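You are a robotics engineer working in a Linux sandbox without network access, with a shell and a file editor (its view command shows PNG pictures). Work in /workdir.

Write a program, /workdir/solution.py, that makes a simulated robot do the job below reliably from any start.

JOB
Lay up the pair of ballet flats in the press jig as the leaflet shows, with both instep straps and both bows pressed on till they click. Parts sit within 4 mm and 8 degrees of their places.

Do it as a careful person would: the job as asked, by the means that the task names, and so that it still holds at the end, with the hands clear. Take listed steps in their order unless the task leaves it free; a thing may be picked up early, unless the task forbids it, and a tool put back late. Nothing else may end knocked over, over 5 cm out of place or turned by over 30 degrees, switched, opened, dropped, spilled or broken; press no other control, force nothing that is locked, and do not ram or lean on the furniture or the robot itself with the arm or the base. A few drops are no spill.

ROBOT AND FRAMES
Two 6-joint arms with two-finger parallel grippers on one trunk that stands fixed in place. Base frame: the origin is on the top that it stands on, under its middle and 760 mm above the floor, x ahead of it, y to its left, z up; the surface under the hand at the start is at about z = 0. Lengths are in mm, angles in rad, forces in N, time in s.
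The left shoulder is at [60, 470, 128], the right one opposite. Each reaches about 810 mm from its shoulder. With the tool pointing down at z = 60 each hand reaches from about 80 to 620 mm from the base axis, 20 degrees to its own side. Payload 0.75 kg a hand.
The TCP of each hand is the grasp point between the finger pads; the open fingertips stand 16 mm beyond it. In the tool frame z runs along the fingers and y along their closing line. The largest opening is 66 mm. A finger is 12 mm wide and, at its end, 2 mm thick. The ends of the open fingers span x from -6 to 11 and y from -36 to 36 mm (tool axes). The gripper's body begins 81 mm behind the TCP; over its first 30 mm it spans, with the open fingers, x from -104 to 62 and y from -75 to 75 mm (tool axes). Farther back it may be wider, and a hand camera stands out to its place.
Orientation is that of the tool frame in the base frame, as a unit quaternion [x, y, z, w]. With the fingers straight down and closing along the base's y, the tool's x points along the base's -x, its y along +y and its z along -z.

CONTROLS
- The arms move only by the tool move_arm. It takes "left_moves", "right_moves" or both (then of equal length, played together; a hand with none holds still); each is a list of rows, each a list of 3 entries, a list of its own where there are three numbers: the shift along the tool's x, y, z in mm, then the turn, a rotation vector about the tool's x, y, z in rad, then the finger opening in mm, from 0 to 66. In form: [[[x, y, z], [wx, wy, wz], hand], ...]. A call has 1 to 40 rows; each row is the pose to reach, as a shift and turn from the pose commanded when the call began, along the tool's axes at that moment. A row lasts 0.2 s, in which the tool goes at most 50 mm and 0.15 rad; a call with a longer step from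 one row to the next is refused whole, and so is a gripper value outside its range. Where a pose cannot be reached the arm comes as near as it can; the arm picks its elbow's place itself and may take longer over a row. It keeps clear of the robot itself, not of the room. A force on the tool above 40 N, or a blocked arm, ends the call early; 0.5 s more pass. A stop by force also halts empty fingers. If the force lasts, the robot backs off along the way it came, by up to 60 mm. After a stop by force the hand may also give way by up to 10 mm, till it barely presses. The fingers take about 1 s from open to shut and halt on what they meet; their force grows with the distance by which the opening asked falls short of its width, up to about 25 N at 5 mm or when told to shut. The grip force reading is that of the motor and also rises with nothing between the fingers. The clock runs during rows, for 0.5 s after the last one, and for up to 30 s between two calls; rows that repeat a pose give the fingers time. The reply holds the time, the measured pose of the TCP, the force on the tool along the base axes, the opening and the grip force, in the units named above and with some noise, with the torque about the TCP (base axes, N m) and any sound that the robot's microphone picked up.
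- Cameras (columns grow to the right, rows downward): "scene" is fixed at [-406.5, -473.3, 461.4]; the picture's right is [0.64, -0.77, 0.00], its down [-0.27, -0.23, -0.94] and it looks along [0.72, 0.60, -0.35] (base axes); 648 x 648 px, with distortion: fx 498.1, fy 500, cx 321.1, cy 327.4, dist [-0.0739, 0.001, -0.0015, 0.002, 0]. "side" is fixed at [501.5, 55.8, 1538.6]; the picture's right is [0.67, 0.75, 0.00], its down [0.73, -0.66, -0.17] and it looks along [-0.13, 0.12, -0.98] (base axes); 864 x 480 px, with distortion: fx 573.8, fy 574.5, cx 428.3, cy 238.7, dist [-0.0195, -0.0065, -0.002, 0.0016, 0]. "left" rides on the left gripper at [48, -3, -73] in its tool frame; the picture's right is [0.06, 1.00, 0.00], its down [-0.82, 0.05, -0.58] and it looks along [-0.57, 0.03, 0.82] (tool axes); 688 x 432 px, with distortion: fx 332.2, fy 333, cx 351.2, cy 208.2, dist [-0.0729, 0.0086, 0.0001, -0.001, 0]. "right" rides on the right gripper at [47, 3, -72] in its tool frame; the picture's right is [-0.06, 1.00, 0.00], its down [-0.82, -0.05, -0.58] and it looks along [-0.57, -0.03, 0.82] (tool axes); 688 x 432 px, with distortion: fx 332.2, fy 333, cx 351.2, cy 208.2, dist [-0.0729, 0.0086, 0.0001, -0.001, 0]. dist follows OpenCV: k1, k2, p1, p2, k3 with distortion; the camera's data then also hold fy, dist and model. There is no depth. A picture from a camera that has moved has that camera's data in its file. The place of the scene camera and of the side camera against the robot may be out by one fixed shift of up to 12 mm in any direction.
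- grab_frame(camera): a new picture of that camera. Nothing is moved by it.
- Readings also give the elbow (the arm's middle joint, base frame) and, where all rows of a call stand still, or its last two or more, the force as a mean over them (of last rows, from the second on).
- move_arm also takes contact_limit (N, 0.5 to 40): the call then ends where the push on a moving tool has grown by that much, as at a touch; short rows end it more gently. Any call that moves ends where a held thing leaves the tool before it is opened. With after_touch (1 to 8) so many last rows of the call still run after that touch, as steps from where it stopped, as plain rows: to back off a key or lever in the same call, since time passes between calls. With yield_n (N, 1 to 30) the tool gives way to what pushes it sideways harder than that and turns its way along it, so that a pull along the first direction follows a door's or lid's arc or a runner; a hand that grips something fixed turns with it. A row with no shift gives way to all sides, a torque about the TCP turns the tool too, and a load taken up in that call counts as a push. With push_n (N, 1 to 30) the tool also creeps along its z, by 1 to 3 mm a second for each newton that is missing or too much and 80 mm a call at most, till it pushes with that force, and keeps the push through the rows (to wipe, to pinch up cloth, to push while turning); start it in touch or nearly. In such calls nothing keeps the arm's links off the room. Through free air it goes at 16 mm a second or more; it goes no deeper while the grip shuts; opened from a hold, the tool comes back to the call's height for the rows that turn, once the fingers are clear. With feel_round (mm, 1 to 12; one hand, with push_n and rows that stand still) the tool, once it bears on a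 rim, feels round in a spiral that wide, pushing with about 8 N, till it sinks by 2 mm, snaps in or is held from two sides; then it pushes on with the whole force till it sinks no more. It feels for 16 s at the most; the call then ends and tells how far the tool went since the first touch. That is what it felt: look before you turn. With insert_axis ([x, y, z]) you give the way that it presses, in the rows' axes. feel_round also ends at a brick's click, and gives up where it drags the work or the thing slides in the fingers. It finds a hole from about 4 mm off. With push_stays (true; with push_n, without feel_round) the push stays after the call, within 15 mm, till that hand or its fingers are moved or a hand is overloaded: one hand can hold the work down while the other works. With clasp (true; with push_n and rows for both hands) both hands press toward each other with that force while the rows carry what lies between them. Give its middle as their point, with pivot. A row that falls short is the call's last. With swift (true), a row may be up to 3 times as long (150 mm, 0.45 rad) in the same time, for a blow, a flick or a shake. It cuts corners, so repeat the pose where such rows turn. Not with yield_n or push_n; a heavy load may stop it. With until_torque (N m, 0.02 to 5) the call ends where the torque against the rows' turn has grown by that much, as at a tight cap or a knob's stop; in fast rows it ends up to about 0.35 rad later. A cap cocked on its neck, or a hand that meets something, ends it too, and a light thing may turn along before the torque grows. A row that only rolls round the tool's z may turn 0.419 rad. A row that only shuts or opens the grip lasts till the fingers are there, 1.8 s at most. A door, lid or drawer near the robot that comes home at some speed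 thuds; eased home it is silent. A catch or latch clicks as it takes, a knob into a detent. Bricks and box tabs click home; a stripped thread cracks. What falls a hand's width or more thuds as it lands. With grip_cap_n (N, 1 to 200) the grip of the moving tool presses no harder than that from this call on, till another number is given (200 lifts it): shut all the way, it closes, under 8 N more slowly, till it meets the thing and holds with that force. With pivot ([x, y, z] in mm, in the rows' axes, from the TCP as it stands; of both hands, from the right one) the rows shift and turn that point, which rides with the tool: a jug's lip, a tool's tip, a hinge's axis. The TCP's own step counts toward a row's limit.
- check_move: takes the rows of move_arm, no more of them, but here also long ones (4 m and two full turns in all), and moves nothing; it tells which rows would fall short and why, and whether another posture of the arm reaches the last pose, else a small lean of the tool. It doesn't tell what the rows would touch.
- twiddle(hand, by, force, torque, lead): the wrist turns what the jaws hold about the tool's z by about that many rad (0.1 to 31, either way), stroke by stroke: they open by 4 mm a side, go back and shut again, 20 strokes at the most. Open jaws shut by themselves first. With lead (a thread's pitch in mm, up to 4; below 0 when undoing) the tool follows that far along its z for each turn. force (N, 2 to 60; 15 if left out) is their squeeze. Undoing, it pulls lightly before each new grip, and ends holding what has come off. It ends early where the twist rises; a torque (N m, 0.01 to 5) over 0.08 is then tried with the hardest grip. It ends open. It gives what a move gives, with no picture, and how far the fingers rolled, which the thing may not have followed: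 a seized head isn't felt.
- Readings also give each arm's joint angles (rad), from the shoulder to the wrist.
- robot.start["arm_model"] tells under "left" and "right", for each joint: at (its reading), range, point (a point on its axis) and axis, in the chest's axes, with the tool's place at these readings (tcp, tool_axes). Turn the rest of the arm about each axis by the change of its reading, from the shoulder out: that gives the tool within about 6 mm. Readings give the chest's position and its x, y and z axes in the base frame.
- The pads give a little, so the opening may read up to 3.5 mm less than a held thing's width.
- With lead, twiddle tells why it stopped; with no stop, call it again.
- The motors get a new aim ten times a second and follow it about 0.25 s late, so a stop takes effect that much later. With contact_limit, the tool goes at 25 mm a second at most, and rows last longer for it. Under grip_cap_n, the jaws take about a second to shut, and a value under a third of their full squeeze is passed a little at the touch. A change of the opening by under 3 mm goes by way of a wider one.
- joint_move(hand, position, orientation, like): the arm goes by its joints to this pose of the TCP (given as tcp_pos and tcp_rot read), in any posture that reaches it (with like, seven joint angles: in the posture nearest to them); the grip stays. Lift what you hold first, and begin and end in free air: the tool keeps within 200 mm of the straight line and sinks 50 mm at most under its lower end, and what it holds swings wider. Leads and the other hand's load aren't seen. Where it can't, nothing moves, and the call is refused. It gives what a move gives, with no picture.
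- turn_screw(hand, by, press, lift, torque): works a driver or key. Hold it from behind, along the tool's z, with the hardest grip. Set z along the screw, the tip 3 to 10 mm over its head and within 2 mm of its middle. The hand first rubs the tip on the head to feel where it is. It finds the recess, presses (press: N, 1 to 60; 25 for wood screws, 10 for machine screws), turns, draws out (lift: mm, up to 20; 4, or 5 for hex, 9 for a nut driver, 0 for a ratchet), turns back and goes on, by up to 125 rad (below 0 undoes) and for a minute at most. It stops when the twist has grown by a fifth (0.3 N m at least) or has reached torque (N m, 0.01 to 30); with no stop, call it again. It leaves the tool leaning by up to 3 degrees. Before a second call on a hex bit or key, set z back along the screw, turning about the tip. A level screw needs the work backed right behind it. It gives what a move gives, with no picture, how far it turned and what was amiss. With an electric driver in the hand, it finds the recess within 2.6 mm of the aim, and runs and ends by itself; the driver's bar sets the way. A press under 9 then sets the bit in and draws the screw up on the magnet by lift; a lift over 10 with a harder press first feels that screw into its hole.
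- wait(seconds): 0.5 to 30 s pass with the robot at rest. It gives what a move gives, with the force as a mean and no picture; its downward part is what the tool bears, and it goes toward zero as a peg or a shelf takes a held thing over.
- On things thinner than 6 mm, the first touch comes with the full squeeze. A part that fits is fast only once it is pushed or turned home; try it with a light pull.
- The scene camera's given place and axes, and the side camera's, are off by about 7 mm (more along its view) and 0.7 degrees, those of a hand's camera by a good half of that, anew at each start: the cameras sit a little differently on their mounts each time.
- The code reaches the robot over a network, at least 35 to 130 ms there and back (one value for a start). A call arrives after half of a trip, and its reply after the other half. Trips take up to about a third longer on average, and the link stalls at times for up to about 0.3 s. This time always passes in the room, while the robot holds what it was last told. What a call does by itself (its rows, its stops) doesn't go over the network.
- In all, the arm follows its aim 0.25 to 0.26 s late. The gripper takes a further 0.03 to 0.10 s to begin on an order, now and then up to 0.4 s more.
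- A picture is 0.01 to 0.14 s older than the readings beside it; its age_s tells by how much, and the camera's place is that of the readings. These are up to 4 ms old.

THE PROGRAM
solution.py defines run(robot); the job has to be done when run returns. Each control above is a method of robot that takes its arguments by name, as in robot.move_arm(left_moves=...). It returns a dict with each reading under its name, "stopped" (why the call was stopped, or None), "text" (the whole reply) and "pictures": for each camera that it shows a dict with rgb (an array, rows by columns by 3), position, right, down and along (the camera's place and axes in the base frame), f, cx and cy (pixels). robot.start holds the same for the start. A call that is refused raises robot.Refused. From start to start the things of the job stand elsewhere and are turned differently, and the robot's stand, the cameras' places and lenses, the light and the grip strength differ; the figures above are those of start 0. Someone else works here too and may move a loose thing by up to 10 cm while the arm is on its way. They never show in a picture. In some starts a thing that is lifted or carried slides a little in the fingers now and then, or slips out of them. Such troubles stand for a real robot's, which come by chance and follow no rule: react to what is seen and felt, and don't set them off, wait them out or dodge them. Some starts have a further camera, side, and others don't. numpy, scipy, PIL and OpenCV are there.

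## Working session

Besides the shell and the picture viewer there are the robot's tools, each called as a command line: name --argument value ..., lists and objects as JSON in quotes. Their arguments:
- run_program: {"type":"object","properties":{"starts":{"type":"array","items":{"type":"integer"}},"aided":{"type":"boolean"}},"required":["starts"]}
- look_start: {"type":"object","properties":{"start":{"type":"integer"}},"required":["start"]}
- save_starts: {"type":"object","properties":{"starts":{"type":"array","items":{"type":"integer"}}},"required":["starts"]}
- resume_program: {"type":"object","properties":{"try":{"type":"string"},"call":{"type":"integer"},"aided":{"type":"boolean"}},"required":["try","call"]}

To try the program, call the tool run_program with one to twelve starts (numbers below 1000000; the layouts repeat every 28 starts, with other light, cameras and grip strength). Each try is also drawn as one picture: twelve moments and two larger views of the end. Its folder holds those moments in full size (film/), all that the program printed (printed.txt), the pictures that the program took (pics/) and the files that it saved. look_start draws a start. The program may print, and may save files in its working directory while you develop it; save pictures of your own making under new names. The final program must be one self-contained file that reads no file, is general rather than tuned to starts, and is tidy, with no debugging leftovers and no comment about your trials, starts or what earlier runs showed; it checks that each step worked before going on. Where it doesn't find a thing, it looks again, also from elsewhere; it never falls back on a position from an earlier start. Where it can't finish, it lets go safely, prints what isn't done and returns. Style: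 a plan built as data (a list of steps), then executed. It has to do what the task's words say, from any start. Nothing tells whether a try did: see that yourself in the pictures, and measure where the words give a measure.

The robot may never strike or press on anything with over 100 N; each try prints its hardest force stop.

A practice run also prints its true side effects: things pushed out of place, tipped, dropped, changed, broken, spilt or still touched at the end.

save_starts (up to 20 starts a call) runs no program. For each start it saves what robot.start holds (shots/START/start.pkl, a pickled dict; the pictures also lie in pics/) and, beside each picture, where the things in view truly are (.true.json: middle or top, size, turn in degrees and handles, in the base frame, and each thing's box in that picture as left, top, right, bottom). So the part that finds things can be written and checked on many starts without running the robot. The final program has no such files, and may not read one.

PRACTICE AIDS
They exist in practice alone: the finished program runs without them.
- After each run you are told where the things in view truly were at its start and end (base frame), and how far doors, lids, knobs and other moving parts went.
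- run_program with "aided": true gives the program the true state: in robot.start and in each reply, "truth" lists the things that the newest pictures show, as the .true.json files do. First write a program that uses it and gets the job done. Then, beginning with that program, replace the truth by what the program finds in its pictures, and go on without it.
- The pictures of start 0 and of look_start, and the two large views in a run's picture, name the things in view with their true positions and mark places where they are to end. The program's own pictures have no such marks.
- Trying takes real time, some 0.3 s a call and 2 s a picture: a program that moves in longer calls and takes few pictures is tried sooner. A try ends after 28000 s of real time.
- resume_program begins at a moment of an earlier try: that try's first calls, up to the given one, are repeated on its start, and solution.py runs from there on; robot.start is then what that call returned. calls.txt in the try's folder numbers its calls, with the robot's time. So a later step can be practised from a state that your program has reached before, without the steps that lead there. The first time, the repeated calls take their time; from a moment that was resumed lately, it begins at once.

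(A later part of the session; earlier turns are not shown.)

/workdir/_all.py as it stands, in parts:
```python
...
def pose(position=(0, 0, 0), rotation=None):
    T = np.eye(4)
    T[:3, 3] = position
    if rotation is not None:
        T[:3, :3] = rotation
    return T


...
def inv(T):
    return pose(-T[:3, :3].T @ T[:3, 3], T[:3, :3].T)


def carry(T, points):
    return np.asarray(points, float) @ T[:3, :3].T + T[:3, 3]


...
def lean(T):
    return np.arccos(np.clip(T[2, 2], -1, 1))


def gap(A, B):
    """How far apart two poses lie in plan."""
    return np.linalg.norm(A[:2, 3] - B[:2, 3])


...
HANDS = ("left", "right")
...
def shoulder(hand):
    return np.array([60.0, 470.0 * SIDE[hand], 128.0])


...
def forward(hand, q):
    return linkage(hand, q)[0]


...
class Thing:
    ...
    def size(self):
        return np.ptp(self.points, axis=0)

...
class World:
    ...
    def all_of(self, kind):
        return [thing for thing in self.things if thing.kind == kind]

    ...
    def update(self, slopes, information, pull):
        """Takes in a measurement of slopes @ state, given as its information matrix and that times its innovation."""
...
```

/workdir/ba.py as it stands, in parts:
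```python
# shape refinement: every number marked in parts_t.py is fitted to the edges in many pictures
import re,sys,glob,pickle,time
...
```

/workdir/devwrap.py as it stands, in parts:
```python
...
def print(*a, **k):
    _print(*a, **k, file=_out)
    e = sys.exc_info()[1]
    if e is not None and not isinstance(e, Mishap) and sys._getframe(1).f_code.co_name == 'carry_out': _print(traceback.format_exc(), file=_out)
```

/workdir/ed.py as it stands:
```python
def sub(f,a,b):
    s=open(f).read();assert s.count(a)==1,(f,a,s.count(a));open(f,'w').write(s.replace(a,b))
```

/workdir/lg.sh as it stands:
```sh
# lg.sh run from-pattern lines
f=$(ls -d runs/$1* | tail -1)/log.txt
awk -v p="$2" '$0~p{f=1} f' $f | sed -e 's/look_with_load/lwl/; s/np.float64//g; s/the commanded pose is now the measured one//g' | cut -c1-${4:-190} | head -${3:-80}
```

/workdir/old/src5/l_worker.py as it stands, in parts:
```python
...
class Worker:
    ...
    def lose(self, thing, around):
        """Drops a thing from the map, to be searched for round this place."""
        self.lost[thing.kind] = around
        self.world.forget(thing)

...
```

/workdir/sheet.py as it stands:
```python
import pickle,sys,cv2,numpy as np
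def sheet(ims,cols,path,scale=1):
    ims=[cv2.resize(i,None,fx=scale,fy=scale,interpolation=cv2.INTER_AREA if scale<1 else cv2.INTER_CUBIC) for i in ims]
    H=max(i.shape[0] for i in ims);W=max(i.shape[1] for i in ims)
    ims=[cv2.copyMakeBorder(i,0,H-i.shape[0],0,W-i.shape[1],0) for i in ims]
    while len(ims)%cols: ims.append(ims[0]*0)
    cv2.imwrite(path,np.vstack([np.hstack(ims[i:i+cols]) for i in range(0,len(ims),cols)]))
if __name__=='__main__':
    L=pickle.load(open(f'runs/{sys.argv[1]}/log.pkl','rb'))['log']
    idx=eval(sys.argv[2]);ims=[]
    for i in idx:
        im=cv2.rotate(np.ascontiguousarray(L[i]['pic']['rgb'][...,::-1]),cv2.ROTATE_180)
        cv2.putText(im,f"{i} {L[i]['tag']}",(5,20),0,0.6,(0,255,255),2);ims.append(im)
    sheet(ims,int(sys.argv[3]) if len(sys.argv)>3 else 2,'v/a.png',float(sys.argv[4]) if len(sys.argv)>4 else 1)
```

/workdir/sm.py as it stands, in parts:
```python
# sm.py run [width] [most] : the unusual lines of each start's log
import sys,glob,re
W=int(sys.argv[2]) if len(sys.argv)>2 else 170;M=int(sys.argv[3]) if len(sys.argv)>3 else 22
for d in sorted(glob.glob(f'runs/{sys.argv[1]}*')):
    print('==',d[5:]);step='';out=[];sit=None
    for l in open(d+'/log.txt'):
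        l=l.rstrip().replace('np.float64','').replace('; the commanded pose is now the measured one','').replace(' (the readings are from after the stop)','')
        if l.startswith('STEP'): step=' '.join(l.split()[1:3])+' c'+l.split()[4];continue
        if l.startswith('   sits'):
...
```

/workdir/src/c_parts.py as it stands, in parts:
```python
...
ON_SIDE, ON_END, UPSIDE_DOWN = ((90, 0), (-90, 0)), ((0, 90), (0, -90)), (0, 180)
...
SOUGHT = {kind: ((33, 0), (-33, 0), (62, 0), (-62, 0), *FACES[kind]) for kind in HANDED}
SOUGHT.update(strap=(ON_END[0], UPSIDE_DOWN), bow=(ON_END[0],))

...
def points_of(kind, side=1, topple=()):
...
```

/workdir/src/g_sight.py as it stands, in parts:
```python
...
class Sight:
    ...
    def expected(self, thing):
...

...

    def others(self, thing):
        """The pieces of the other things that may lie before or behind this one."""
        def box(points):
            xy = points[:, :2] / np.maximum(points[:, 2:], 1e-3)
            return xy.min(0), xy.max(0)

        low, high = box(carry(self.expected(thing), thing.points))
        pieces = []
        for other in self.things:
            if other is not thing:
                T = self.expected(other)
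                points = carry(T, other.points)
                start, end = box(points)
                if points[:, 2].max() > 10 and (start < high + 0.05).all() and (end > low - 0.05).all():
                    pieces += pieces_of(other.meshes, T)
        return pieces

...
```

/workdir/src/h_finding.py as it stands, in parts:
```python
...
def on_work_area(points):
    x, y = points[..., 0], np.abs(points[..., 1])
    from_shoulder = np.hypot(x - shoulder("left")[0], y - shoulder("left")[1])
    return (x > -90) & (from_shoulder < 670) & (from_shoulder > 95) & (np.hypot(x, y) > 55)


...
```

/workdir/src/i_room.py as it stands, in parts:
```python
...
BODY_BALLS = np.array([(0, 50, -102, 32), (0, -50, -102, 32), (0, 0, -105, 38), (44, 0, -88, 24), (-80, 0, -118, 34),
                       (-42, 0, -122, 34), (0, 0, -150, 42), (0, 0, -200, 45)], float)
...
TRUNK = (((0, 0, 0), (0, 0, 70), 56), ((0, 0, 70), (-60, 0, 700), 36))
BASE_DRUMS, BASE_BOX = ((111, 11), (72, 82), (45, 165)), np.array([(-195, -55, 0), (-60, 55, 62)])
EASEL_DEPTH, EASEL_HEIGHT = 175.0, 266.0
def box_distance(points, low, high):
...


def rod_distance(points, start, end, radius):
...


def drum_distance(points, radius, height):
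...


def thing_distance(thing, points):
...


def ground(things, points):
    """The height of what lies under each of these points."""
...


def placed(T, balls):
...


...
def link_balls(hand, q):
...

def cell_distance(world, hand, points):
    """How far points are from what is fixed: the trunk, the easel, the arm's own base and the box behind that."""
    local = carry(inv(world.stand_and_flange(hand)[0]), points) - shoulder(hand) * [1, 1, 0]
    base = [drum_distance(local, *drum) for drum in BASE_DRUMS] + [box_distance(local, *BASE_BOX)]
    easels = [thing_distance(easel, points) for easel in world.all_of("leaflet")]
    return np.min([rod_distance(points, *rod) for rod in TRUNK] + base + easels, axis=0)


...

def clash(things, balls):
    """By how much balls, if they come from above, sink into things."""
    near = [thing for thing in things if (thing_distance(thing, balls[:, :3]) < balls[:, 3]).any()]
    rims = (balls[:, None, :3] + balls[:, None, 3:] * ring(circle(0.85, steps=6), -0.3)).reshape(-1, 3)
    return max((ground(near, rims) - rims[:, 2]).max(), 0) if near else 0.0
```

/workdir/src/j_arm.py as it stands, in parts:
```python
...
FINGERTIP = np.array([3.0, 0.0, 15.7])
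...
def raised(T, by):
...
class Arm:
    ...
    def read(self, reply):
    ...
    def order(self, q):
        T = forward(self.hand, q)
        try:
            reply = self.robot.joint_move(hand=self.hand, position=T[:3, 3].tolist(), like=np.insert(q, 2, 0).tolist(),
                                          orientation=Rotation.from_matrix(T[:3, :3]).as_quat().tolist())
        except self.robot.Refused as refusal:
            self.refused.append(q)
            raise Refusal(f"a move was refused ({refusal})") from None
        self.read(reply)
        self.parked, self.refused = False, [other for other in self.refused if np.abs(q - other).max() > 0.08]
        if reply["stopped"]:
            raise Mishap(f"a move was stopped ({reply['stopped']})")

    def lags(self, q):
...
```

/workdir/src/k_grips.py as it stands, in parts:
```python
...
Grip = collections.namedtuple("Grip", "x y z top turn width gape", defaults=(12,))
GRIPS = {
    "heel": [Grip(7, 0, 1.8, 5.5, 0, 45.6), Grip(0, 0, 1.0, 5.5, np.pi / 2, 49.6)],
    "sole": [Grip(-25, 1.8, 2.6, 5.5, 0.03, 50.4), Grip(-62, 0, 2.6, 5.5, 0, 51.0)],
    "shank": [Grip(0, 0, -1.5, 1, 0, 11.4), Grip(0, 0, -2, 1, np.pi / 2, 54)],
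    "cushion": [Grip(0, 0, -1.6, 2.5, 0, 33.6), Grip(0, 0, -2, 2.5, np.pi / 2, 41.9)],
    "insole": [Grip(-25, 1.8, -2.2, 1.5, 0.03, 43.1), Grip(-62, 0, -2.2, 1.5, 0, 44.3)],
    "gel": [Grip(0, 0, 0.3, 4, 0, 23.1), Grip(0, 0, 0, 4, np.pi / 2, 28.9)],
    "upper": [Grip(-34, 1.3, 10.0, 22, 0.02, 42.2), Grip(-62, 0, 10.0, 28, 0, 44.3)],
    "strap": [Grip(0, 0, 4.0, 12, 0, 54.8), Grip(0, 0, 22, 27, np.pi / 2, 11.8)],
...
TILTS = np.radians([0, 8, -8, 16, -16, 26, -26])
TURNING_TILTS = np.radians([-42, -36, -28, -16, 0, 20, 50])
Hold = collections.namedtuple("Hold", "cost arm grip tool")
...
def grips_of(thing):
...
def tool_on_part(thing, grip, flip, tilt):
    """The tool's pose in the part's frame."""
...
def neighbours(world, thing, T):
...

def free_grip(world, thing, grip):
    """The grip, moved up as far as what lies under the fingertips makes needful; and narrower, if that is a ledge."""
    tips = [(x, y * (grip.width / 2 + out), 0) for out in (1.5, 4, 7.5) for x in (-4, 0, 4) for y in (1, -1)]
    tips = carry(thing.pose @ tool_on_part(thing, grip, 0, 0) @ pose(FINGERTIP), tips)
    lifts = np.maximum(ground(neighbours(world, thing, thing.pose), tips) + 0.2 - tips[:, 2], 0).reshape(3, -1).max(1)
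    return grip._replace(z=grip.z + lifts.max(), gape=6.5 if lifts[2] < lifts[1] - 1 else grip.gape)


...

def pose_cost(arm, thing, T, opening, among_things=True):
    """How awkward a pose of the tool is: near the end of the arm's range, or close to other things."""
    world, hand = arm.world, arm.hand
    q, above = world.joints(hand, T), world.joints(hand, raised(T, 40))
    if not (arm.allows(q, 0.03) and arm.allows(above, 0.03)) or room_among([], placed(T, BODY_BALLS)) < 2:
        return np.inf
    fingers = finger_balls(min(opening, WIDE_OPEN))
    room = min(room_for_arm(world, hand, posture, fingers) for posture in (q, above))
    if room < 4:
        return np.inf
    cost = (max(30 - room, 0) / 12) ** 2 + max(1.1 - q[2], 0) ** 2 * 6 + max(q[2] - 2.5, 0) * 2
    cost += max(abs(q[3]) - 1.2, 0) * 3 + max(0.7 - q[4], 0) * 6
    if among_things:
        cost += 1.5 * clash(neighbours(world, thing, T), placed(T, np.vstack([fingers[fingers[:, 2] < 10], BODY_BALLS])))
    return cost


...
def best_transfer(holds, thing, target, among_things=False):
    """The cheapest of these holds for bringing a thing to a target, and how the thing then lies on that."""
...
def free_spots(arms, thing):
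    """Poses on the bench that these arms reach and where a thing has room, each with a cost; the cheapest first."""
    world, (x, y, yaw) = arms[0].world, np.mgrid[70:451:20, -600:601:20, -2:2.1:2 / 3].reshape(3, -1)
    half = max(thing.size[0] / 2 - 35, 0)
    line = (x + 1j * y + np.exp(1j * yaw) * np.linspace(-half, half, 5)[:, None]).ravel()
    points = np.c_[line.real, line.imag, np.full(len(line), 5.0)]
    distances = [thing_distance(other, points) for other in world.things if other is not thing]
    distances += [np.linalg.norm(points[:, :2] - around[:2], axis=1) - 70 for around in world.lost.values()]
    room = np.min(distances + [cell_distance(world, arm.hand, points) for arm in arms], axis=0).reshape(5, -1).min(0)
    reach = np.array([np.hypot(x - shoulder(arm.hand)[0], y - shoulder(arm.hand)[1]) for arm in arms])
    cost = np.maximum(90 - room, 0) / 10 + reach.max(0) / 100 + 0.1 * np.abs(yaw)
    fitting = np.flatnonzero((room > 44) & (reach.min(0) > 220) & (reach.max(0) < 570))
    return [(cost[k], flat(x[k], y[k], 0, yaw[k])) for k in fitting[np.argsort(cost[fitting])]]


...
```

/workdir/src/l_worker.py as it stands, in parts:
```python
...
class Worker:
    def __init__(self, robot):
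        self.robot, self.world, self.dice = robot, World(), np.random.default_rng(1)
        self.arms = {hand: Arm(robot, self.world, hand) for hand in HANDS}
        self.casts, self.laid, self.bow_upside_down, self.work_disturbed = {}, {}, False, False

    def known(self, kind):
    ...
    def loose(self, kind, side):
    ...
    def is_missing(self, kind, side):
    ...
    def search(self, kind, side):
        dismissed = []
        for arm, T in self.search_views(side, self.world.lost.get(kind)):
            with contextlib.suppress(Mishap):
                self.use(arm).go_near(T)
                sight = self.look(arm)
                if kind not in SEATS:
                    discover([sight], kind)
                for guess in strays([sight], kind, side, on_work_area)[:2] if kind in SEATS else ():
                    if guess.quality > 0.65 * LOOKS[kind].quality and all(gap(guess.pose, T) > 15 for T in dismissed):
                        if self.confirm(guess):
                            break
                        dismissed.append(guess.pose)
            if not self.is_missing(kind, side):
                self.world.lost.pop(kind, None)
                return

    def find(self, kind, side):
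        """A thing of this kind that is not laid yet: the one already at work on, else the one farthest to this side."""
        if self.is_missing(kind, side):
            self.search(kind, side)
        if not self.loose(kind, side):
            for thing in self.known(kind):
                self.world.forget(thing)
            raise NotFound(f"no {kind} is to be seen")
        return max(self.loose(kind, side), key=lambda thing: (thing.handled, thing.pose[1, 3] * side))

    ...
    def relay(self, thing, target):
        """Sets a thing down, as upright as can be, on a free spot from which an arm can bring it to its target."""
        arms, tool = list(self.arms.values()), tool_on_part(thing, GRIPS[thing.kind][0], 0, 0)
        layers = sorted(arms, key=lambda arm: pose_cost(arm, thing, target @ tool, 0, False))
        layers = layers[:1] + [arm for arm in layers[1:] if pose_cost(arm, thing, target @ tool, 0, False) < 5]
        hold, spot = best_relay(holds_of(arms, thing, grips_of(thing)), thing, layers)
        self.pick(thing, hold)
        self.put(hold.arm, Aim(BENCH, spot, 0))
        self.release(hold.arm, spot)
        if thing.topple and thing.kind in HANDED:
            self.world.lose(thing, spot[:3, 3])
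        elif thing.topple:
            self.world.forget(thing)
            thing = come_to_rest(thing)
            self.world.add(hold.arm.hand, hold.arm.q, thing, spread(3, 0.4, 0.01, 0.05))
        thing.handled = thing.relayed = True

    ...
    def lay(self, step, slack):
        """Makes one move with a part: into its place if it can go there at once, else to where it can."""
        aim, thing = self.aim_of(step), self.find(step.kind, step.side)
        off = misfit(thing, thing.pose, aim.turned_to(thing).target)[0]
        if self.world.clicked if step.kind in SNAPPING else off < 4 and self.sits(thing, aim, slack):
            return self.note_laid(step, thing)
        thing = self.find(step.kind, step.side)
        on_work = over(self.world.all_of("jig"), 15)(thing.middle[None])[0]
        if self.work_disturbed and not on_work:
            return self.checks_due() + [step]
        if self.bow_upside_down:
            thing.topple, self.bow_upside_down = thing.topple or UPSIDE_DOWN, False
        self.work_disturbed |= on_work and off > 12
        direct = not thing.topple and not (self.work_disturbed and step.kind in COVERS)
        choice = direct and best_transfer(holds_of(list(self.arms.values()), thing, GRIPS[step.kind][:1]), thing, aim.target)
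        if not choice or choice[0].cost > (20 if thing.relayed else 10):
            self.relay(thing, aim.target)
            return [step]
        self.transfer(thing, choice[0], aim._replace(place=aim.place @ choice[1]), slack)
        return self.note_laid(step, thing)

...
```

```bash
cd /workdir && python3 sm.py 025_start91 150 200 | sed -n 2,34p; ./lg.sh 025_start86 "STEP insole 1" 60 150 | grep -v "approach\|strays"
```

```text
 [heel -1 c107] LOST heel [ 372. -164.    0.]
 [heel -1 c107] lay right heel: the heel is not where it was
 [heel -1 c107] SEARCH heel 4 views cpu 2: heel+1 top() [ 435.7 -184.2    3.8] yaw 69 lean 0 q0.92 TRUE [440.0, -181.0, 7.0] 69.0 tilt 0
 [shank 1 c279] sits shank True 3 0.4 1.2 TRUE [300.0, 52.0, 23.0] 0.0 tilt 0
 [cushion 1 c363] DROP cushion way [343.  69.  97.]
 [cushion 1 c363] lay left cushion: dropped on purpose
 [cushion 1 c363] LOST cushion [347.  68. 113.]
 [cushion 1 c363] SEARCH cushion 4 views cpu 1: cushion+1 top() [344.1  71.3  30.6] yaw 172 lean 16 q0.94 TRUE [348.0, 74.0, 31.0] -9.0 tilt 16
 [cushion 1 c363] lay left cushion: the fingers shut to 10 mm on the cushion
 [cushion 1 c363] LOST cushion [344.  72.  29.]
 [cushion 1 c363] lay left cushion: the cushion is not where it was
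 [cushion 1 c363] SEARCH cushion 4 views cpu 2: cushion+1 top() [352.5 106.5   8.9] yaw -165 lean 19 q0.84 TRUE [357.0, 109.0, 9.0] 18.0 tilt 20
 [cushion 1 c363] RELAY cushion+1 top() [352.5 106.5   8.9] yaw -165 lean 19 q0.84
 [cushion 1 c363] THEN check left sole; check right sole; check left shank; check right shank; lay left cushion
 [check:sole 1 c464] sits sole False 5 6.2 7.6 TRUE [318.0, 54.0, 28.0] -2.0 tilt 2
 [check:sole 1 c464] THEN lay left sole
 [sole 1 c479] DROP sole over [289.  53.  36.]
 [sole 1 c479] lay left sole: dropped on purpose
 [sole 1 c479] LOST sole [293.  51.  52.]
 [sole 1 c479] SEARCH sole 4 views cpu 8: sole+1 top() [314.6  50.9  25.1] yaw 0 lean 0 q0.85 TRUE [319.0, 53.0, 25.0] 0.0 tilt 0
 [sole 1 c479] sits sole True 2 2.0 0.3 TRUE [319.0, 53.0, 25.0] 0.0 tilt 0
 [check:shank 1 c533] sits shank True 2 2.2 0.1 TRUE [301.0, 53.0, 23.0] 0.0 tilt 0
 [check:shank -1 c540] LOST shank [296. -55.  19.]
 [check:shank -1 c540] sits shank False 5 1.2 -2.5 TRUE [300.0, -52.0, 23.0] 0.0 tilt 0
 [check:shank -1 c540] THEN lay right shank
 [shank -1 c556] SEARCH shank 5 views cpu 2: shank+1 top() [294.7 -29.5  15.3] yaw 180 lean 2 q0.82 TRUE [300.0, -52.0, 23.0] 0.0 tilt 0
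 [shank -1 c556] RELAY shank+1 top() [294.7 -29.5  15.3] yaw 180 lean 2 q0.82
 [shank -1 c556] hold right cost 48.0 [0.0, 0.0, 10.1, 1.0, 0.0, 11.4, 12.0] lean 2
 [shank -1 c556] lay right shank: the fingers shut to 2 mm on the shank
 [shank -1 c556] RELAY shank+1 top() [288.2 -30.7  16.3] yaw 179 lean 1 q0.82
 [shank -1 c556] hold right cost 47.2 [0.0, 0.0, 9.2, 1.0, 0.0, 11.4, 12.0] lean 1
 [shank -1 c556] RELAY shank+1 top() [286.7 -29.8  16.8] yaw -180 lean 2 q0.82
 [shank -1 c556] hold right cost 49.2 [0.0, 0.0, 8.8, 1.0, 0.0, 11.4, 12.0] lean 2
STEP insole 1 call 457 real 585 cpu 33
     hold left cost 0.0 [-25.0, 1.8, -2.2, 1.5, 0.0, 43.1, 12.0] lean 0
   pic92 c461 pick<pick tray:0.95/189/1/1 gel:0.91/69/0/0 strap:0.93/62/0/0 bow:0.82/51/0/0 insole:0.99/251/0/0
   pic93 c465 pick<pick tray:0.96/80/1/1 bow:0.85/74/1/1 gel:0.97/100/0/0 insole:0.97/156/1/1
     c466 open 55 -> 54.9 moved [-1.  -0.6 -0.7] F3
     c467 l lower  tip [265.4 330.9  14.6] off [-0.3 -0.8  0.6] dq [ 2 -3  1  2 -2 -1] F5 w54.9
     c468 open 0 -> 42.7 moved [-0.2  0.1 -0.9] F6
     c470 l rise   tip [265.2 331.1  53.7] off [ 0.1  0.  -0. ] dq [ 0 -1  1  0 -1  2] F-5 w42.7
   pic94 c472 lwl<pick tray:0.98/42/1/1 bow:0.00/0/0/0 gel:0.96/92/0/0 strap:0.98/53/0/0 insole*:0.96/135/1/1
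   DROP insole way [280.  89. 101.]
   !! 475 move_arm ['heard: thud']
lay left insole: dropped on purpose
   LOST insole [282.  90. 117.]
     c479 l rise   tip [279.8  90.6 136.7] off [-0.3 -0.1  0.7] dq [ 1  1 -3 -1  4 -1] F-4 w0.0
     c480 open 66 -> 66.1 moved [ 0.6 -0.1  2.1] F-1
   pic95 c483 search<search jig:0.82/101/1/1 sole:0.87/117/0/0 upper:0.73/223/1/1 sole:0.78/106/1/1 tray:0.88/47/1/1
   pic96 c486 look_closely<looks_round jig:0.77/135/1/1 sole:0.91/123/2/2 sole:0.90/124/1/1 cushion:0.84/44/3/3 shank:0.90/35/1/1
   pic97 c489 look_closely<looks_round jig:0.74/121/0/0 sole:0.93/86/2/2 tray:0.99/43/0/0 cushion:0.82/23/3/3 shank:0.00/0/0/0
   pic98 c492 look_closely<looks_round jig:0.71/135/7/7 sole:0.88/97/1/1 upper:0.76/119/0/0 sole:0.91/33/1/1 upper:0.75/105/2/2
   SEARCH insole 4 views cpu 5: insole+1 top(0, 180) [306.  137.7   0.6] yaw -180 lean 0 q0.94 TRUE [311.0, 142.0, 2.0] 181.0 tilt 180
   RELAY insole+1 top(0, 180) [306.  137.7   0.6] yaw -180 lean 0 q0.94
     hold left cost 22.1 [25.0, 2.2, 1.1, 1.2, -0.0, 43.1, 12.0] lean 42
   pic99 c495 pick<pick sole:0.88/111/1/1 jig:0.78/126/4/4 sole:0.85/58/1/1 cushion:0.92/32/3/3 shank:0.82/59/4/4 insole:0.88/209/5/5
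   pic100 c499 pick<pick sole:0.97/91/3/3 shank:0.96/73/1/1 cushion:0.93/19/1/1 insole:0.86/156/5/5
     c500 open 55 -> 54.8 moved [ 0.1 -0.   0. ] F19
   !! 516 joint_move ['stopped (left hand): the force on the tool passed its limit at 61 N (the readings are from after the stop); ']
     c516 l lower  tip [282.5 130.7  25.2] off [ 1.5 -3.4 23.8] dq [ -1 -61 -10  31  23 -69] F3 w54.8
lay left insole: a move was stopped (stopped (left hand): the force on the tool passed its limit at 61 N (the readings are from after the stop); )
     c518 l rise   tip [278.8 127.6  61.4] off [-3.7 -3.   1.2] dq [11 -3 -1  1 -2  0] F-5 w54.8
     c519 open 66 -> 66.0 moved [-0.3  0.5  0.2] F-5
   RELAY insole+1 top(0, 180) [305.9 136.7   0.3] yaw -180 lean 1 q0.94
     hold left cost 23.2 [25.0, 2.2, 1.5, 1.2, -0.0, 43.1, 12.0] lean 42
   pic101 c522 pick<pick sole:0.88/104/0/0 jig:0.77/127/4/4 sole:0.83/56/1/1 cushion:0.94/32/2/2 shank:0.85/61/6/6 insole:0.92/209/4/50
   pic102 c526 pick<pick sole:0.97/94/2/2 shank:0.94/80/0/0 cushion:0.87/12/1/1 insole:0.87/160/4/4
     c527 open 55 -> 55.1 moved [-0.1 -0.2 -0.1] F32
   !! 529 joint_move ['stopped (left hand): the force on the tool passed its limit at 42 N (the readings are from after the stop); ']
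lay left insole: a move was stopped (stopped (left hand): the force on the tool passed its limit at 42 N (the readings are from after the stop); )
     c531 l rise   tip [280.3 124.4  59.8] off [-2.1 -2.1  0.8] dq [ 7  1 -3  0  3  3] F-6 w55.1
     c532 open 66 -> 65.9 moved [-0.2  0.3  0.8] F-6
   RELAY insole+1 top(0, 180) [305.8 135.8  -1.5] yaw -180 lean 4 q0.94
     hold left cost 41.5 [25.0, 2.2, 5.1, 1.2, -0.0, 43.1, 12.0] lean 42
   pic103 c535 pick<pick sole:0.90/115/1/1 jig:0.92/125/5/5 sole:0.85/66/1/1 tray:0.95/64/1/1 cushion:0.95/87/8/8 insole:0.87/209/4/4
   pic104 c539 pick<pick shank:0.00/0/2/2 cushion:0.00/0/0/0 insole:0.83/156/1/1
     c540 open 55 -> 55.1 moved [0.1 0.2 0.1] F26
```

```bash
cd /workdir && ./lg.sh 025_start91 "STEP check:sole 1" 400 200 | grep "pic\|STEP\|sits" | head -34 | cut -c1-190; ./lg.sh 025_start87 "DROP cushion" 14 200 | grep pic; cat ov.py | head -30
```

```text
STEP check:sole 1 call 464 real 596 cpu 40
   pic91 c467 look_closely<looks_round jig:0.88/146/1/1 sole:0.88/88/3/3 shank:0.00/0/0/0 sole:0.92/142/0/0
   pic92 c470 look_closely<looks_round jig:0.60/125/4/4 sole:0.93/131/2/2 upper:0.67/125/2/2 shank:0.00/0/0/0 insole:0.91/61/1/1 sole:0.89/121/1/1
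   pic93 c473 look_closely<looks_round jig:0.78/144/2/2 sole:0.90/92/1/1 shank:0.00/0/0/0 strap:0.91/78/0/0 shank:0.85/69/6/6 sole:0.79/148/1/1
   pic94 c476 look_closely<looks_round jig:0.90/122/8/8 sole:0.84/82/2/2 upper:0.70/220/0/0 upper:0.75/134/2/2 shank:0.00/0/0/0 sole:0.78/155/2/2
   pic95 c479 look_closely<looks_round jig:0.73/105/2/2 sole:0.91/95/2/2 upper:0.63/193/2/2 tray:0.85/62/0/0 shank:0.00/0/0/0 sole:0.85/143/1/1
   sits sole False 5 6.2 7.6 TRUE [318.0, 54.0, 28.0] -2.0 tilt 2
STEP sole 1 call 479 real 614 cpu 41
   pic96 c482 pick<pick jig:0.83/173/2/2 sole:0.88/73/2/2 heel:0.00/0/0/0 shank:0.00/0/0/0 strap:0.85/87/0/0 sole:0.91/151/1/1
   pic97 c486 pick<pick jig:0.87/127/4/4 shank:0.00/0/0/0 heel:0.00/0/0/0 shank:0.00/0/9/9 strap:0.92/69/1/1 sole:0.95/189/0/0
   pic98 c494 lwl<pick jig:0.90/30/0/0 shank:0.00/0/0/0 sole:0.81/79/1/1 heel:0.00/0/0/0 shank:0.88/61/0/21 sole*:0.96/198/0/0
   pic99 c497 lwl<bring_near jig:0.89/49/1/1 sole:0.94/75/1/1 shank:0.00/0/0/0 heel:0.00/0/0/0 shank:0.82/32/11/11 sole*:0.96/199/0/0
   pic100 c501 lwl<line_up jig:0.88/59/1/1 shank:0.00/0/0/0 heel:0.00/0/0/0 shank:0.00/0/0/0 sole*:0.95/199/0/0
   pic101 c511 search<search jig:0.58/182/3/3 sole:0.76/119/0/0 upper:0.66/183/1/1 tray:0.84/78/0/0 heel:0.34/77/1/1
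   pic102 c514 look_closely<looks_round jig:0.41/191/5/5 sole:0.93/132/1/1 upper:0.70/117/2/2 shank:0.60/78/7/7 shank:0.00/0/0/0
   pic103 c517 look_closely<looks_round jig:0.59/237/3/3 sole:0.85/84/2/2 heel:0.25/126/3/3 shank:0.76/80/3/3
   pic104 c520 look_closely<looks_round jig:0.55/236/6/6 upper:0.70/228/1/1 sole:0.84/80/2/2 upper:0.77/136/2/2 heel:0.20/64/0/0
   pic105 c523 look_closely<looks_round jig:0.60/128/4/4 sole:0.91/132/2/2 upper:0.72/119/2/2 shank:0.71/39/4/4 insole:0.89/61/1/1 sole:0.88/123/1/1
   pic106 c526 look_closely<looks_round jig:0.90/150/2/2 sole:0.88/87/2/2 heel:0.00/0/0/0 shank:0.83/53/4/4 sole:0.92/145/3/3
   sits sole True 2 2.0 0.3 TRUE [319.0, 53.0, 25.0] 0.0 tilt 0
STEP check:sole -1 call 526 real 673 cpu 50
   pic107 c530 look_closely<looks_round jig:0.88/159/1/1 sole:0.78/82/1/1 shank:0.00/0/0/0 strap:0.72/37/0/0 sole:0.85/151/0/0
   pic108 c533 look_closely<looks_round jig:0.64/139/3/3 sole:0.87/132/8/8 shank:0.00/0/0/0 shank:0.89/30/1/1 insole:0.85/55/2/2 sole:0.83/128/3/3
   sits sole True 2 0.3 0.4 TRUE [319.0, -52.0, 25.0] 0.0 tilt 0
STEP check:shank 1 call 533 real 681 cpu 51
   pic109 c537 look_closely<looks_round sole:0.95/172/1/1 jig:0.88/146/1/1 sole:0.86/106/3/3 strap:0.76/41/0/0 shank:0.87/90/5/5
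   pic110 c540 look_closely<looks_round jig:0.74/166/2/2 sole:0.87/176/2/2 sole:0.91/120/1/1 upper:0.76/95/3/3 shank:0.00/0/0/0 shank:0.94/59/1/39
   sits shank True 2 2.2 0.1 TRUE [301.0, 53.0, 23.0] 0.0 tilt 0
STEP check:shank -1 call 540 real 688 cpu 51
   pic111 c544 look_closely<looks_round jig:0.85/152/3/3 sole:0.90/172/1/1 sole:0.81/106/2/2 strap:0.77/46/0/0 shank:0.00/0/0/0
   pic112 c547 look_closely<looks_round jig:0.77/194/1/1 sole:0.85/176/4/4 sole:0.89/118/2/2 shank:0.96/40/0/0 shank:0.00/0/0/0
   pic113 c550 look_closely<looks_round sole:0.87/178/1/1 jig:0.88/107/3/3 sole:0.94/95/1/1 shank:0.00/0/5/5 strap:0.83/72/2/2 shank:0.00/0/0/0
   pic114 c553 look_closely<looks_round jig:0.92/102/2/2 sole:0.83/169/4/4 sole:0.87/133/1/1 upper:0.65/228/2/2 shank:0.00/0/0/0
   pic115 c556 look_closely<looks_round jig:0.88/140/3/3 sole:0.83/167/1/1 sole:0.90/110/1/1 shank:0.91/81/10/10 strap:0.85/99/0/0 shank:0.00/0/0/0
   pic102 c517 search<search upper:0.74/278/1/1 sole:0.94/117/0/0 jig:0.93/78/2/2 tray:0.89/69/0/0 insole:0.99/67/1/1
   pic103 c520 look_closely<looks_round upper:0.75/319/2/2 sole:0.93/97/1/1 shank:0.95/17/2/2 bow:0.81/57/1/1 cushion:0.00/0/0/0
   pic104 c523 look_closely<looks_round upper:0.77/345/2/2 tray:0.96/171/1/1 insole:0.92/232/0/0 jig:0.81/88/7/7 sole:0.92/66/1/1
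   pic105 c526 look_closely<looks_round sole:0.83/119/0/0 upper:0.79/231/2/2 jig:0.82/155/2/2 sole:0.84/38/0/0 shank:0.99/12/0/0
   pic106 c529 search<search upper:0.76/333/2/2 sole:0.99/52/0/0 bow:0.65/49/0/0
import sys,cv2,glob
from sheet import sheet
run=glob.glob('runs/'+sys.argv[1]+'*')[-1];idx=eval(sys.argv[2]);cols=int(sys.argv[3]) if len(sys.argv)>3 else 2;sc=float(sys.argv[4]) if len(sys.argv)>4 else 1
crop=eval(sys.argv[5]) if len(sys.argv)>5 else None
ims=[cv2.imread(f'{run}/o{i:03d}.jpg') for i in idx];ims=[i for i in ims if i is not None]
if crop: ims=[i[crop[1]:crop[3],crop[0]:crop[2]] for i in ims]
sheet(ims,cols,'v/a.png',sc)
```

```bash
cd /workdir && python3 ov.py 025_start87 "[102,103,104,105]" 2 0.9
```

```text
(no output)
```

View /workdir/v/a.png

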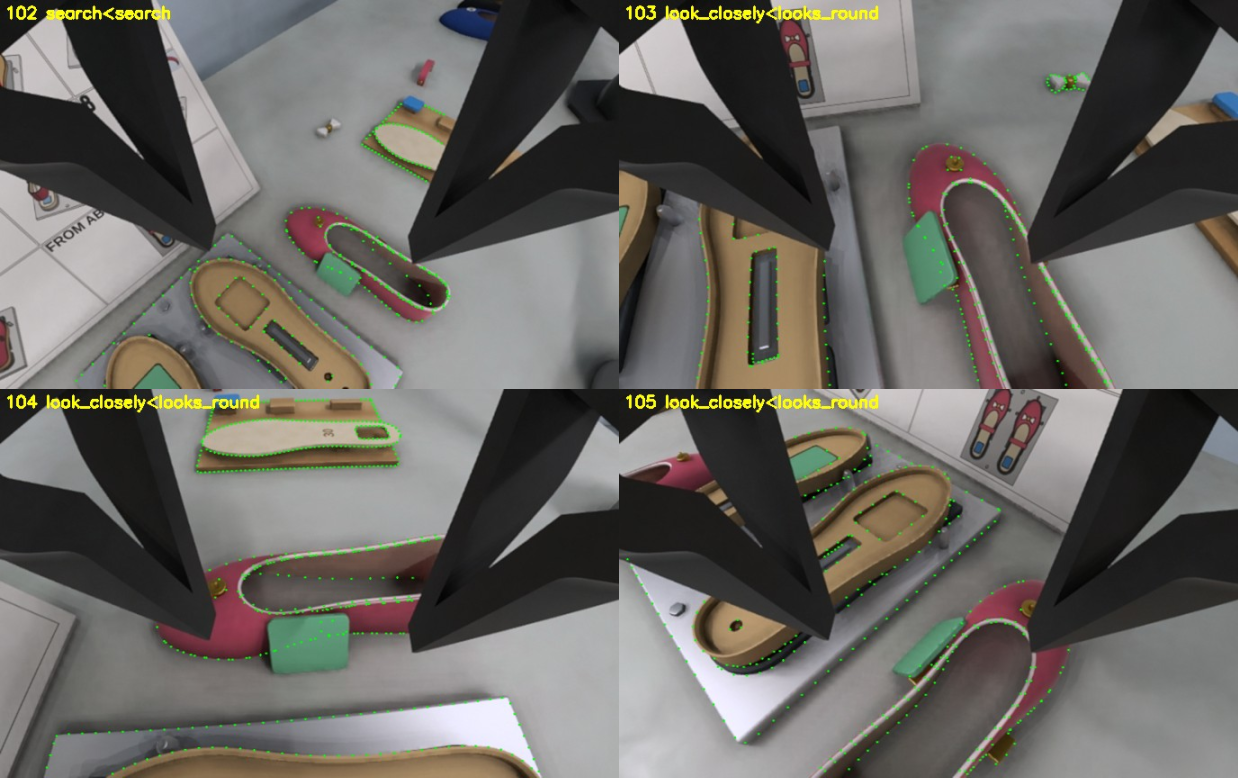

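```bash
cd /workdir && python3 - <<'E'
from ed import sub
f='src/i_room.py'
s=open(f).read()
a=s.index('def cell_distance'); b=s.index('def clash')
s=s[:a]+'''def base_distance(hand, points):
    """How far points are from the space round an arm's base out of which the robot keeps its hands."""
    local = points - shoulder(hand) * [1, 1, 0]
    return np.min([drum_distance(local, *drum) for drum in BASE_DRUMS] + [box_distance(local, *BASE_BOX)], axis=0)


def cell_distance(world, points):
    """How far points are from what stands tall: the trunk and the easel."""
    easels = [thing_distance(easel, points) for easel in world.all_of("leaflet")]
    return np.min([rod_distance(points, *rod) for rod in TRUNK] + easels, axis=0)


def room_for_arm(world, hand, q, extra):
    """The room that the cell leaves an arm at these joint readings, with further balls given in its tool's frame."""
    balls = np.vstack([BODY_BALLS, extra])
    true = np.vstack([placed(world.tool(hand, q), balls), link_balls(hand, q + world.errors[hand][:6])])
    return min((cell_distance(world, true[:, :3]) - true[:, 3]).min(),
               (base_distance(hand, carry(forward(hand, q), balls[:, :3])) - balls[:, 3]).min())


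'''+s[b:]
s=s.replace("BASE_DRUMS, BASE_BOX = ((111, 11), (72, 82), (45, 165)), np.array([(-195, -55, 0), (-60, 55, 62)])","BASE_DRUMS, BASE_BOX = ((112, 88), (60, 170)), np.array([(-200, -75, 0), (-60, 75, 85)])")
open(f,'w').write(s)
f='src/k_grips.py'
sub(f,'''    room = np.min(distances + [cell_distance(world, arm.hand, points) for arm in arms], axis=0).reshape(5, -1).min(0)
''','''    distances += [cell_distance(world, points)] + [base_distance(hand, points) - 20 for hand in HANDS]
    room = np.min(distances, axis=0).reshape(5, -1).min(0)
''')
s=open(f).read()
a=s.index('def free_grip'); b=s.index('def pose_cost')
s=s[:a]+'''def free_grip(world, thing, grip, tool):
    """A grip and its tool, moved up as far as what lies under the fingertips makes needful; narrower, if that is a ledge."""
    T = thing.pose @ tool
    tips = [(x, y * (grip.width / 2 + out), 0) for out in (1.5, 4, 7.5) for x in (-4, 0, 4) for y in (1, -1)]
    tips = carry(T @ pose(FINGERTIP), tips)
    lifts = np.maximum(ground(neighbours(world, thing, T), tips) + 0.2 - tips[:, 2], 0).reshape(3, -1).max(1)
    grip = grip._replace(z=grip.z + lifts.max() * thing.pose[2, 2], gape=6.5 if lifts[2] < lifts[1] - 1 else grip.gape)
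    return grip, inv(thing.pose) @ raised(T, lifts.max())


def holds_of(arms, thing, grips, tilts):
    """The ways in which the arms could take hold of a thing where it lies, the cheapest first."""
    holds = []
    for wanted, flip, tilt in itertools.product(grips, (0, np.pi), tilts):
        grip, tool = free_grip(arms[0].world, thing, wanted, tool_on_part(thing, wanted, flip, tilt))
        cost = 3 * (abs(tilt) + np.pi - lean(thing.pose @ tool)) + 5 * max(grip.z - grip.top, 0)
        cost += min(grip.z - wanted.z, 3) ** 2 / 4 + 4 * (abs(grip.x) > 40) + 4 * thing.failed_grips.count((grip.x, grip.turn))
        holds += [Hold(cost + pose_cost(arm, thing, thing.pose @ tool, grip.width + grip.gape), arm, grip, tool) for arm in arms]
    return sorted((hold for hold in holds if hold.cost < np.inf), key=lambda hold: hold.cost)


'''+s[b:]
open(f,'w').write(s)
sub(f,'''        cost += 1.5 * clash(neighbours(world, thing, T), placed(T, np.vstack([fingers[fingers[:, 2] < 10], BODY_BALLS])))
''','''        near = neighbours(world, thing, T)
        cost += 1.5 * clash(near, placed(T, fingers[fingers[:, 2] < 10])) + 20 * clash(near, placed(T, BODY_BALLS + [0, 0, 0, 3]))
''')
sub(f,'''TURNING_TILTS = np.radians([-42, -36, -28, -16, 0, 20, 50])''','''FETCHING_TILTS = np.radians([0, 8, -8, 16, -16, 26, -26, 36, -36, 50, -42])''')
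sub(f,'''Grip(-62, 0, 2.6, 5.5, 0, 51.0)]''','''Grip(-62, 0, 2.6, 5.5, 0, 51.0), Grip(72, -2.2, 2.6, 5.5, -0.06, 59.0)]''')
sub(f,'''Grip(-62, 0, -2.2, 1.5, 0, 44.3)]''','''Grip(-62, 0, -2.2, 1.5, 0, 44.3), Grip(66, -1.8, -2.2, 1.5, -0.05, 56.5)]''')
sub(f,'''Grip(-62, 0, 10.0, 28, 0, 44.3)]''','''Grip(-62, 0, 10.0, 28, 0, 44.3), Grip(66, -1.8, 2.0, 6, -0.05, 56.0)]''')
f='src/l_worker.py'
sub(f,'''holds_of(arms, thing, grips_of(thing)), thing, layers)''','''holds_of(arms, thing, grips_of(thing), FETCHING_TILTS), thing, layers)''')
sub(f,'''        choice = direct and best_transfer(holds_of(list(self.arms.values()), thing, GRIPS[step.kind][:1]), thing, aim.target)
''','''        holds = holds_of(list(self.arms.values()), thing, GRIPS[step.kind][:1], TILTS) if direct else []
        choice = best_transfer(holds, thing, aim.target)
''')
# phantoms
sub(f,'''        dismissed = []
        for arm, T in''','''        dismissed = list(self.phantoms[kind])
        for arm, T in''')
sub(f,'''        if self.is_missing(kind, side):
            self.search(kind, side)
        if not self.loose(kind, side):
''','''        for thing in self.loose(kind, side):
            if len(thing.failed_grips) > 2:
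                self.phantoms[kind].append(thing.pose)
                self.world.lose(thing, thing.pose[:3, 3])
        if self.is_missing(kind, side):
            self.search(kind, side)
        if not self.loose(kind, side):
            self.phantoms[kind].clear()
''')
sub(f,'''        self.casts, self.laid, self.bow_upside_down, self.work_disturbed = {}, {}, False, False
''','''        self.casts, self.laid, self.phantoms = {}, {}, collections.defaultdict(list)
        self.bow_upside_down, self.work_disturbed = False, False
''')
f='src/j_arm.py'
sub(f,'''        if reply["stopped"]:
            raise Mishap''','''        if reply["stopped"]:
            self.refused += [q] * ("force" in reply["stopped"])
            raise Mishap''')
f='src/g_sight.py'
sub(f,'''        pieces = []
        for other in self.things:
            if other is not thing:
                T = self.expected(other)
''','''        pieces, lowered = [], pose(self.expected(thing)[:3, 2] * -self.sunk(thing))
        for other in self.things:
            if other is not thing:
                T = lowered @ self.expected(other)
''')
sub(f,'''    def others(self, thing):
''','''    def sunk(self, thing):
        """By how much a thin thing is supposed to lie below what bears it, which would hide it."""
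        if thing.holder or thing.size[2] > 6:
            return 0.0
        points = carry(thing.pose, thing.points[::len(thing.points) // 12] * [0.7, 0.7, 0])
        others = [other for other in self.things if other is not thing and not other.holder and gap(other.pose, thing.pose) < 130]
        depth = np.median(ground(others, points) - points[:, 2])
        return depth if 0 < depth < 5 else 0.0

    def others(self, thing):
''')
f='src/h_finding.py'
sub(f,'(from_shoulder < 670)','(from_shoulder < 710)')
sub('parts_t.py','''SOUGHT.update(strap=(ON_END[0], UPSIDE_DOWN), bow=(ON_END[0],))''','''SOUGHT.update(strap=(ON_END[0], UPSIDE_DOWN), bow=(ON_END[0],), heel=((48, 0), (-48, 0), (0, 48), (0, -48)))
SOUGHT.update(dict.fromkeys(("shank", "cushion", "gel"), ((50, 0), (0, 50))))''')
E
sed 's/§//g' parts_t.py > src/c_parts.py; git diff --stat 2>/dev/null; diff src/c_parts.py old/src8/c_parts.py; python3 t25.py | cut -c1-150; grep -h "approach off" runs/024*/log.txt | grep -o "F-\?[0-9]*$" | sort | uniq -c | sort -k2.2 -n | tr '\n' ' '; python3 -c "
from rp import *
for k in ('sole','insole','upper'):
    p=points_of(k)
    for x in (61,66,67,72):
        m=(abs(p[:,0]-x)<2.5)&(p[:,2]<(8 if k!='insole' else 3));print(k,x,p[m,1].min().round(1),p[m,1].max().round(1))
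"
```

```text
126,127c126
< SOUGHT.update(strap=(ON_END[0], UPSIDE_DOWN), bow=(ON_END[0],), heel=((48, 0), (-48, 0), (0, 48), (0, -48)))
< SOUGHT.update(dict.fromkeys(("shank", "cushion", "gel"), ((50, 0), (0, 50))))
---
> SOUGHT.update(strap=(ON_END[0], UPSIDE_DOWN), bow=(ON_END[0],))
025_start93 sole+1 top() [200.1 350.4   6.8] yaw 19 lean 0 q0.83 stand [ 0.02 -0.    0.   -0.06 -0.01 -0.01 -1.74 -2.39 -1.13  0.    0.   -0.  ]
   -25 0.0 0 0.60/32/32 0.54/25/28 0.47/18/23 0.41/9/17 0.32/-4/8 0.27/-15/-1 0.26/-21/-5 0.26/-24/-9 0.28/-27/-13
   -25 0.0 3 0.27/-32/-17 0.25/-26/-11 0.25/-23/-8 0.26/-18/-4 0.31/-8/5 0.39/5/14 0.38/13/19 0.26/21/24 0.18/28/28
   -62 0 0 0.51/11/12 0.45/5/10 0.40/-1/7 0.35/-8/2 0.29/-17/-5 0.27/-24/-11 0.28/-26/-14 0.30/-27/-16 0.25/-26/-17
   -62 0 3 0.33/-28/-18 0.30/-27/-17 0.28/-27/-15 0.26/-26/-13 0.28/-20/-7 0.34/-11/0 0.38/-5/4 0.30/2/8 0.20/8/11
   72 -0.1 0 0.59/81/81 0.71/92/93 0.78/94/94 0.68/88/91 0.49/65/73 0.32/37/55 0.29/20/43 0.23/3/31 0.19/-10/16
   72 -0.1 3 0.17/-14/6 0.21/-2/12 0.28/12/30 0.30/24/49 0.49/53/67 0.30/82/85 0.21/93/94 0.16/98/99 0.12/81/85
025_start90 strap+1 top() [ 46.4 319.7  14.8] yaw -68 lean 0 q0.94 stand [-0.01 -0.01  0.    0.04 -0.01 -0.01  8.82 -0.6  -0.33 -0.01  0.01  0.  ]
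   0 0 0 0.66/23/23 0.61/22/23 0.52/22/23 0.42/15/23 0.27/-5/13 0.12/-19/3 0.04/-31/-3 -0.02/-45/-19 -0.04/-50/-32
   0 0 3 -0.06/-66/-39 -0.03/-57/-24 0.03/-34/-18 0.11/-21/-17 0.25/-6/-4 0.17/15/17 0.09/21/22 0.04/22/22 0.01/22/22
   0 1.6 0 0.20/-32/-13 0.19/-29/-13 0.20/-25/-10 0.22/-19/-2 0.29/-7/11 0.39/7/20 0.31/16/24 0.20/24/27 0.13/29/30
   0 1.6 3 0.59/31/32 0.53/27/29 0.46/19/26 0.39/10/21 0.29/-4/14 0.22/-16/0 0.19/-24/-9 0.18/-29/-14 0.19/-32/-15
025_start89 sole+1 top() [ 44.5 606.4   6.6] yaw 83 lean 0 q0.82 stand [-0.02  0.    0.    0.08  0.01  0.03  2.89  3.51 -0.76 -0.   -0.    0.  ]
   -25 0.0 0 0.57/-6/-6 0.49/-7/-7 0.40/-7/-8 0.30/-10/-9 0.15/-31/-17 0.01/-41/-30 -0.07/-55/-42 -0.12/-71/-55 -0.13/-71/-65
   -25 0.0 3 -0.12/-79/-67 -0.12/-70/-59 -0.08/-59/-54 -0.01/-48/-48 0.13/-44/-25 0.04/-17/-15 -0.01/-9/-10 -0.04/-8/-8 -0.06/-7/-7
   -62 0 0 0.43/-43/-43 0.36/-44/-43 0.27/-45/-43 0.19/-47/-44 0.06/-57/-46 -0.03/-71/-48 -0.06/-71/-54 -0.06/-71/-64 -0.02/-73/-66
   -62 0 3 -0.01/-77/-64 -0.05/-75/-68 -0.06/-74/-57 -0.04/-73/-51 0.05/-63/-46 0.10/-54/-43 0.02/-47/-43 -0.02/-45/-42 -0.05/-44/-42
   72 -0.1 0 0.58/88/87 0.70/87/87 0.73/84/86 0.62/66/86 0.43/36/59 0.20/6/31 0.05/-9/14 0.00/-21/-5 -0.09/-40/-21
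   72 -0.1 3 -0.11/-79/-39 -0.01/-55/-20 0.06/-31/-9 0.20/-10/5 0.10/20/35 0.01/54/75 -0.02/76/85 -0.04/86/86 -0.05/87/87
      1 F-2       2 F-1       4 F-0       7 F5      15 F0      21 F1     150 F2     204 F4     363 F3 sole 61 -18.4 30.4
sole 66 -32.9 28.5
sole 67 -28.6 28.5
sole 72 -31.5 26.3
insole 61 27.2 27.2
insole 66 25.5 25.5
insole 67 -28.3 25.5
insole 72 -26.7 23.3
upper 61 -29.5 27.0
upper 66 -26.4 25.3
upper 67 -28.1 25.3
upper 72 -26.5 23.1
```

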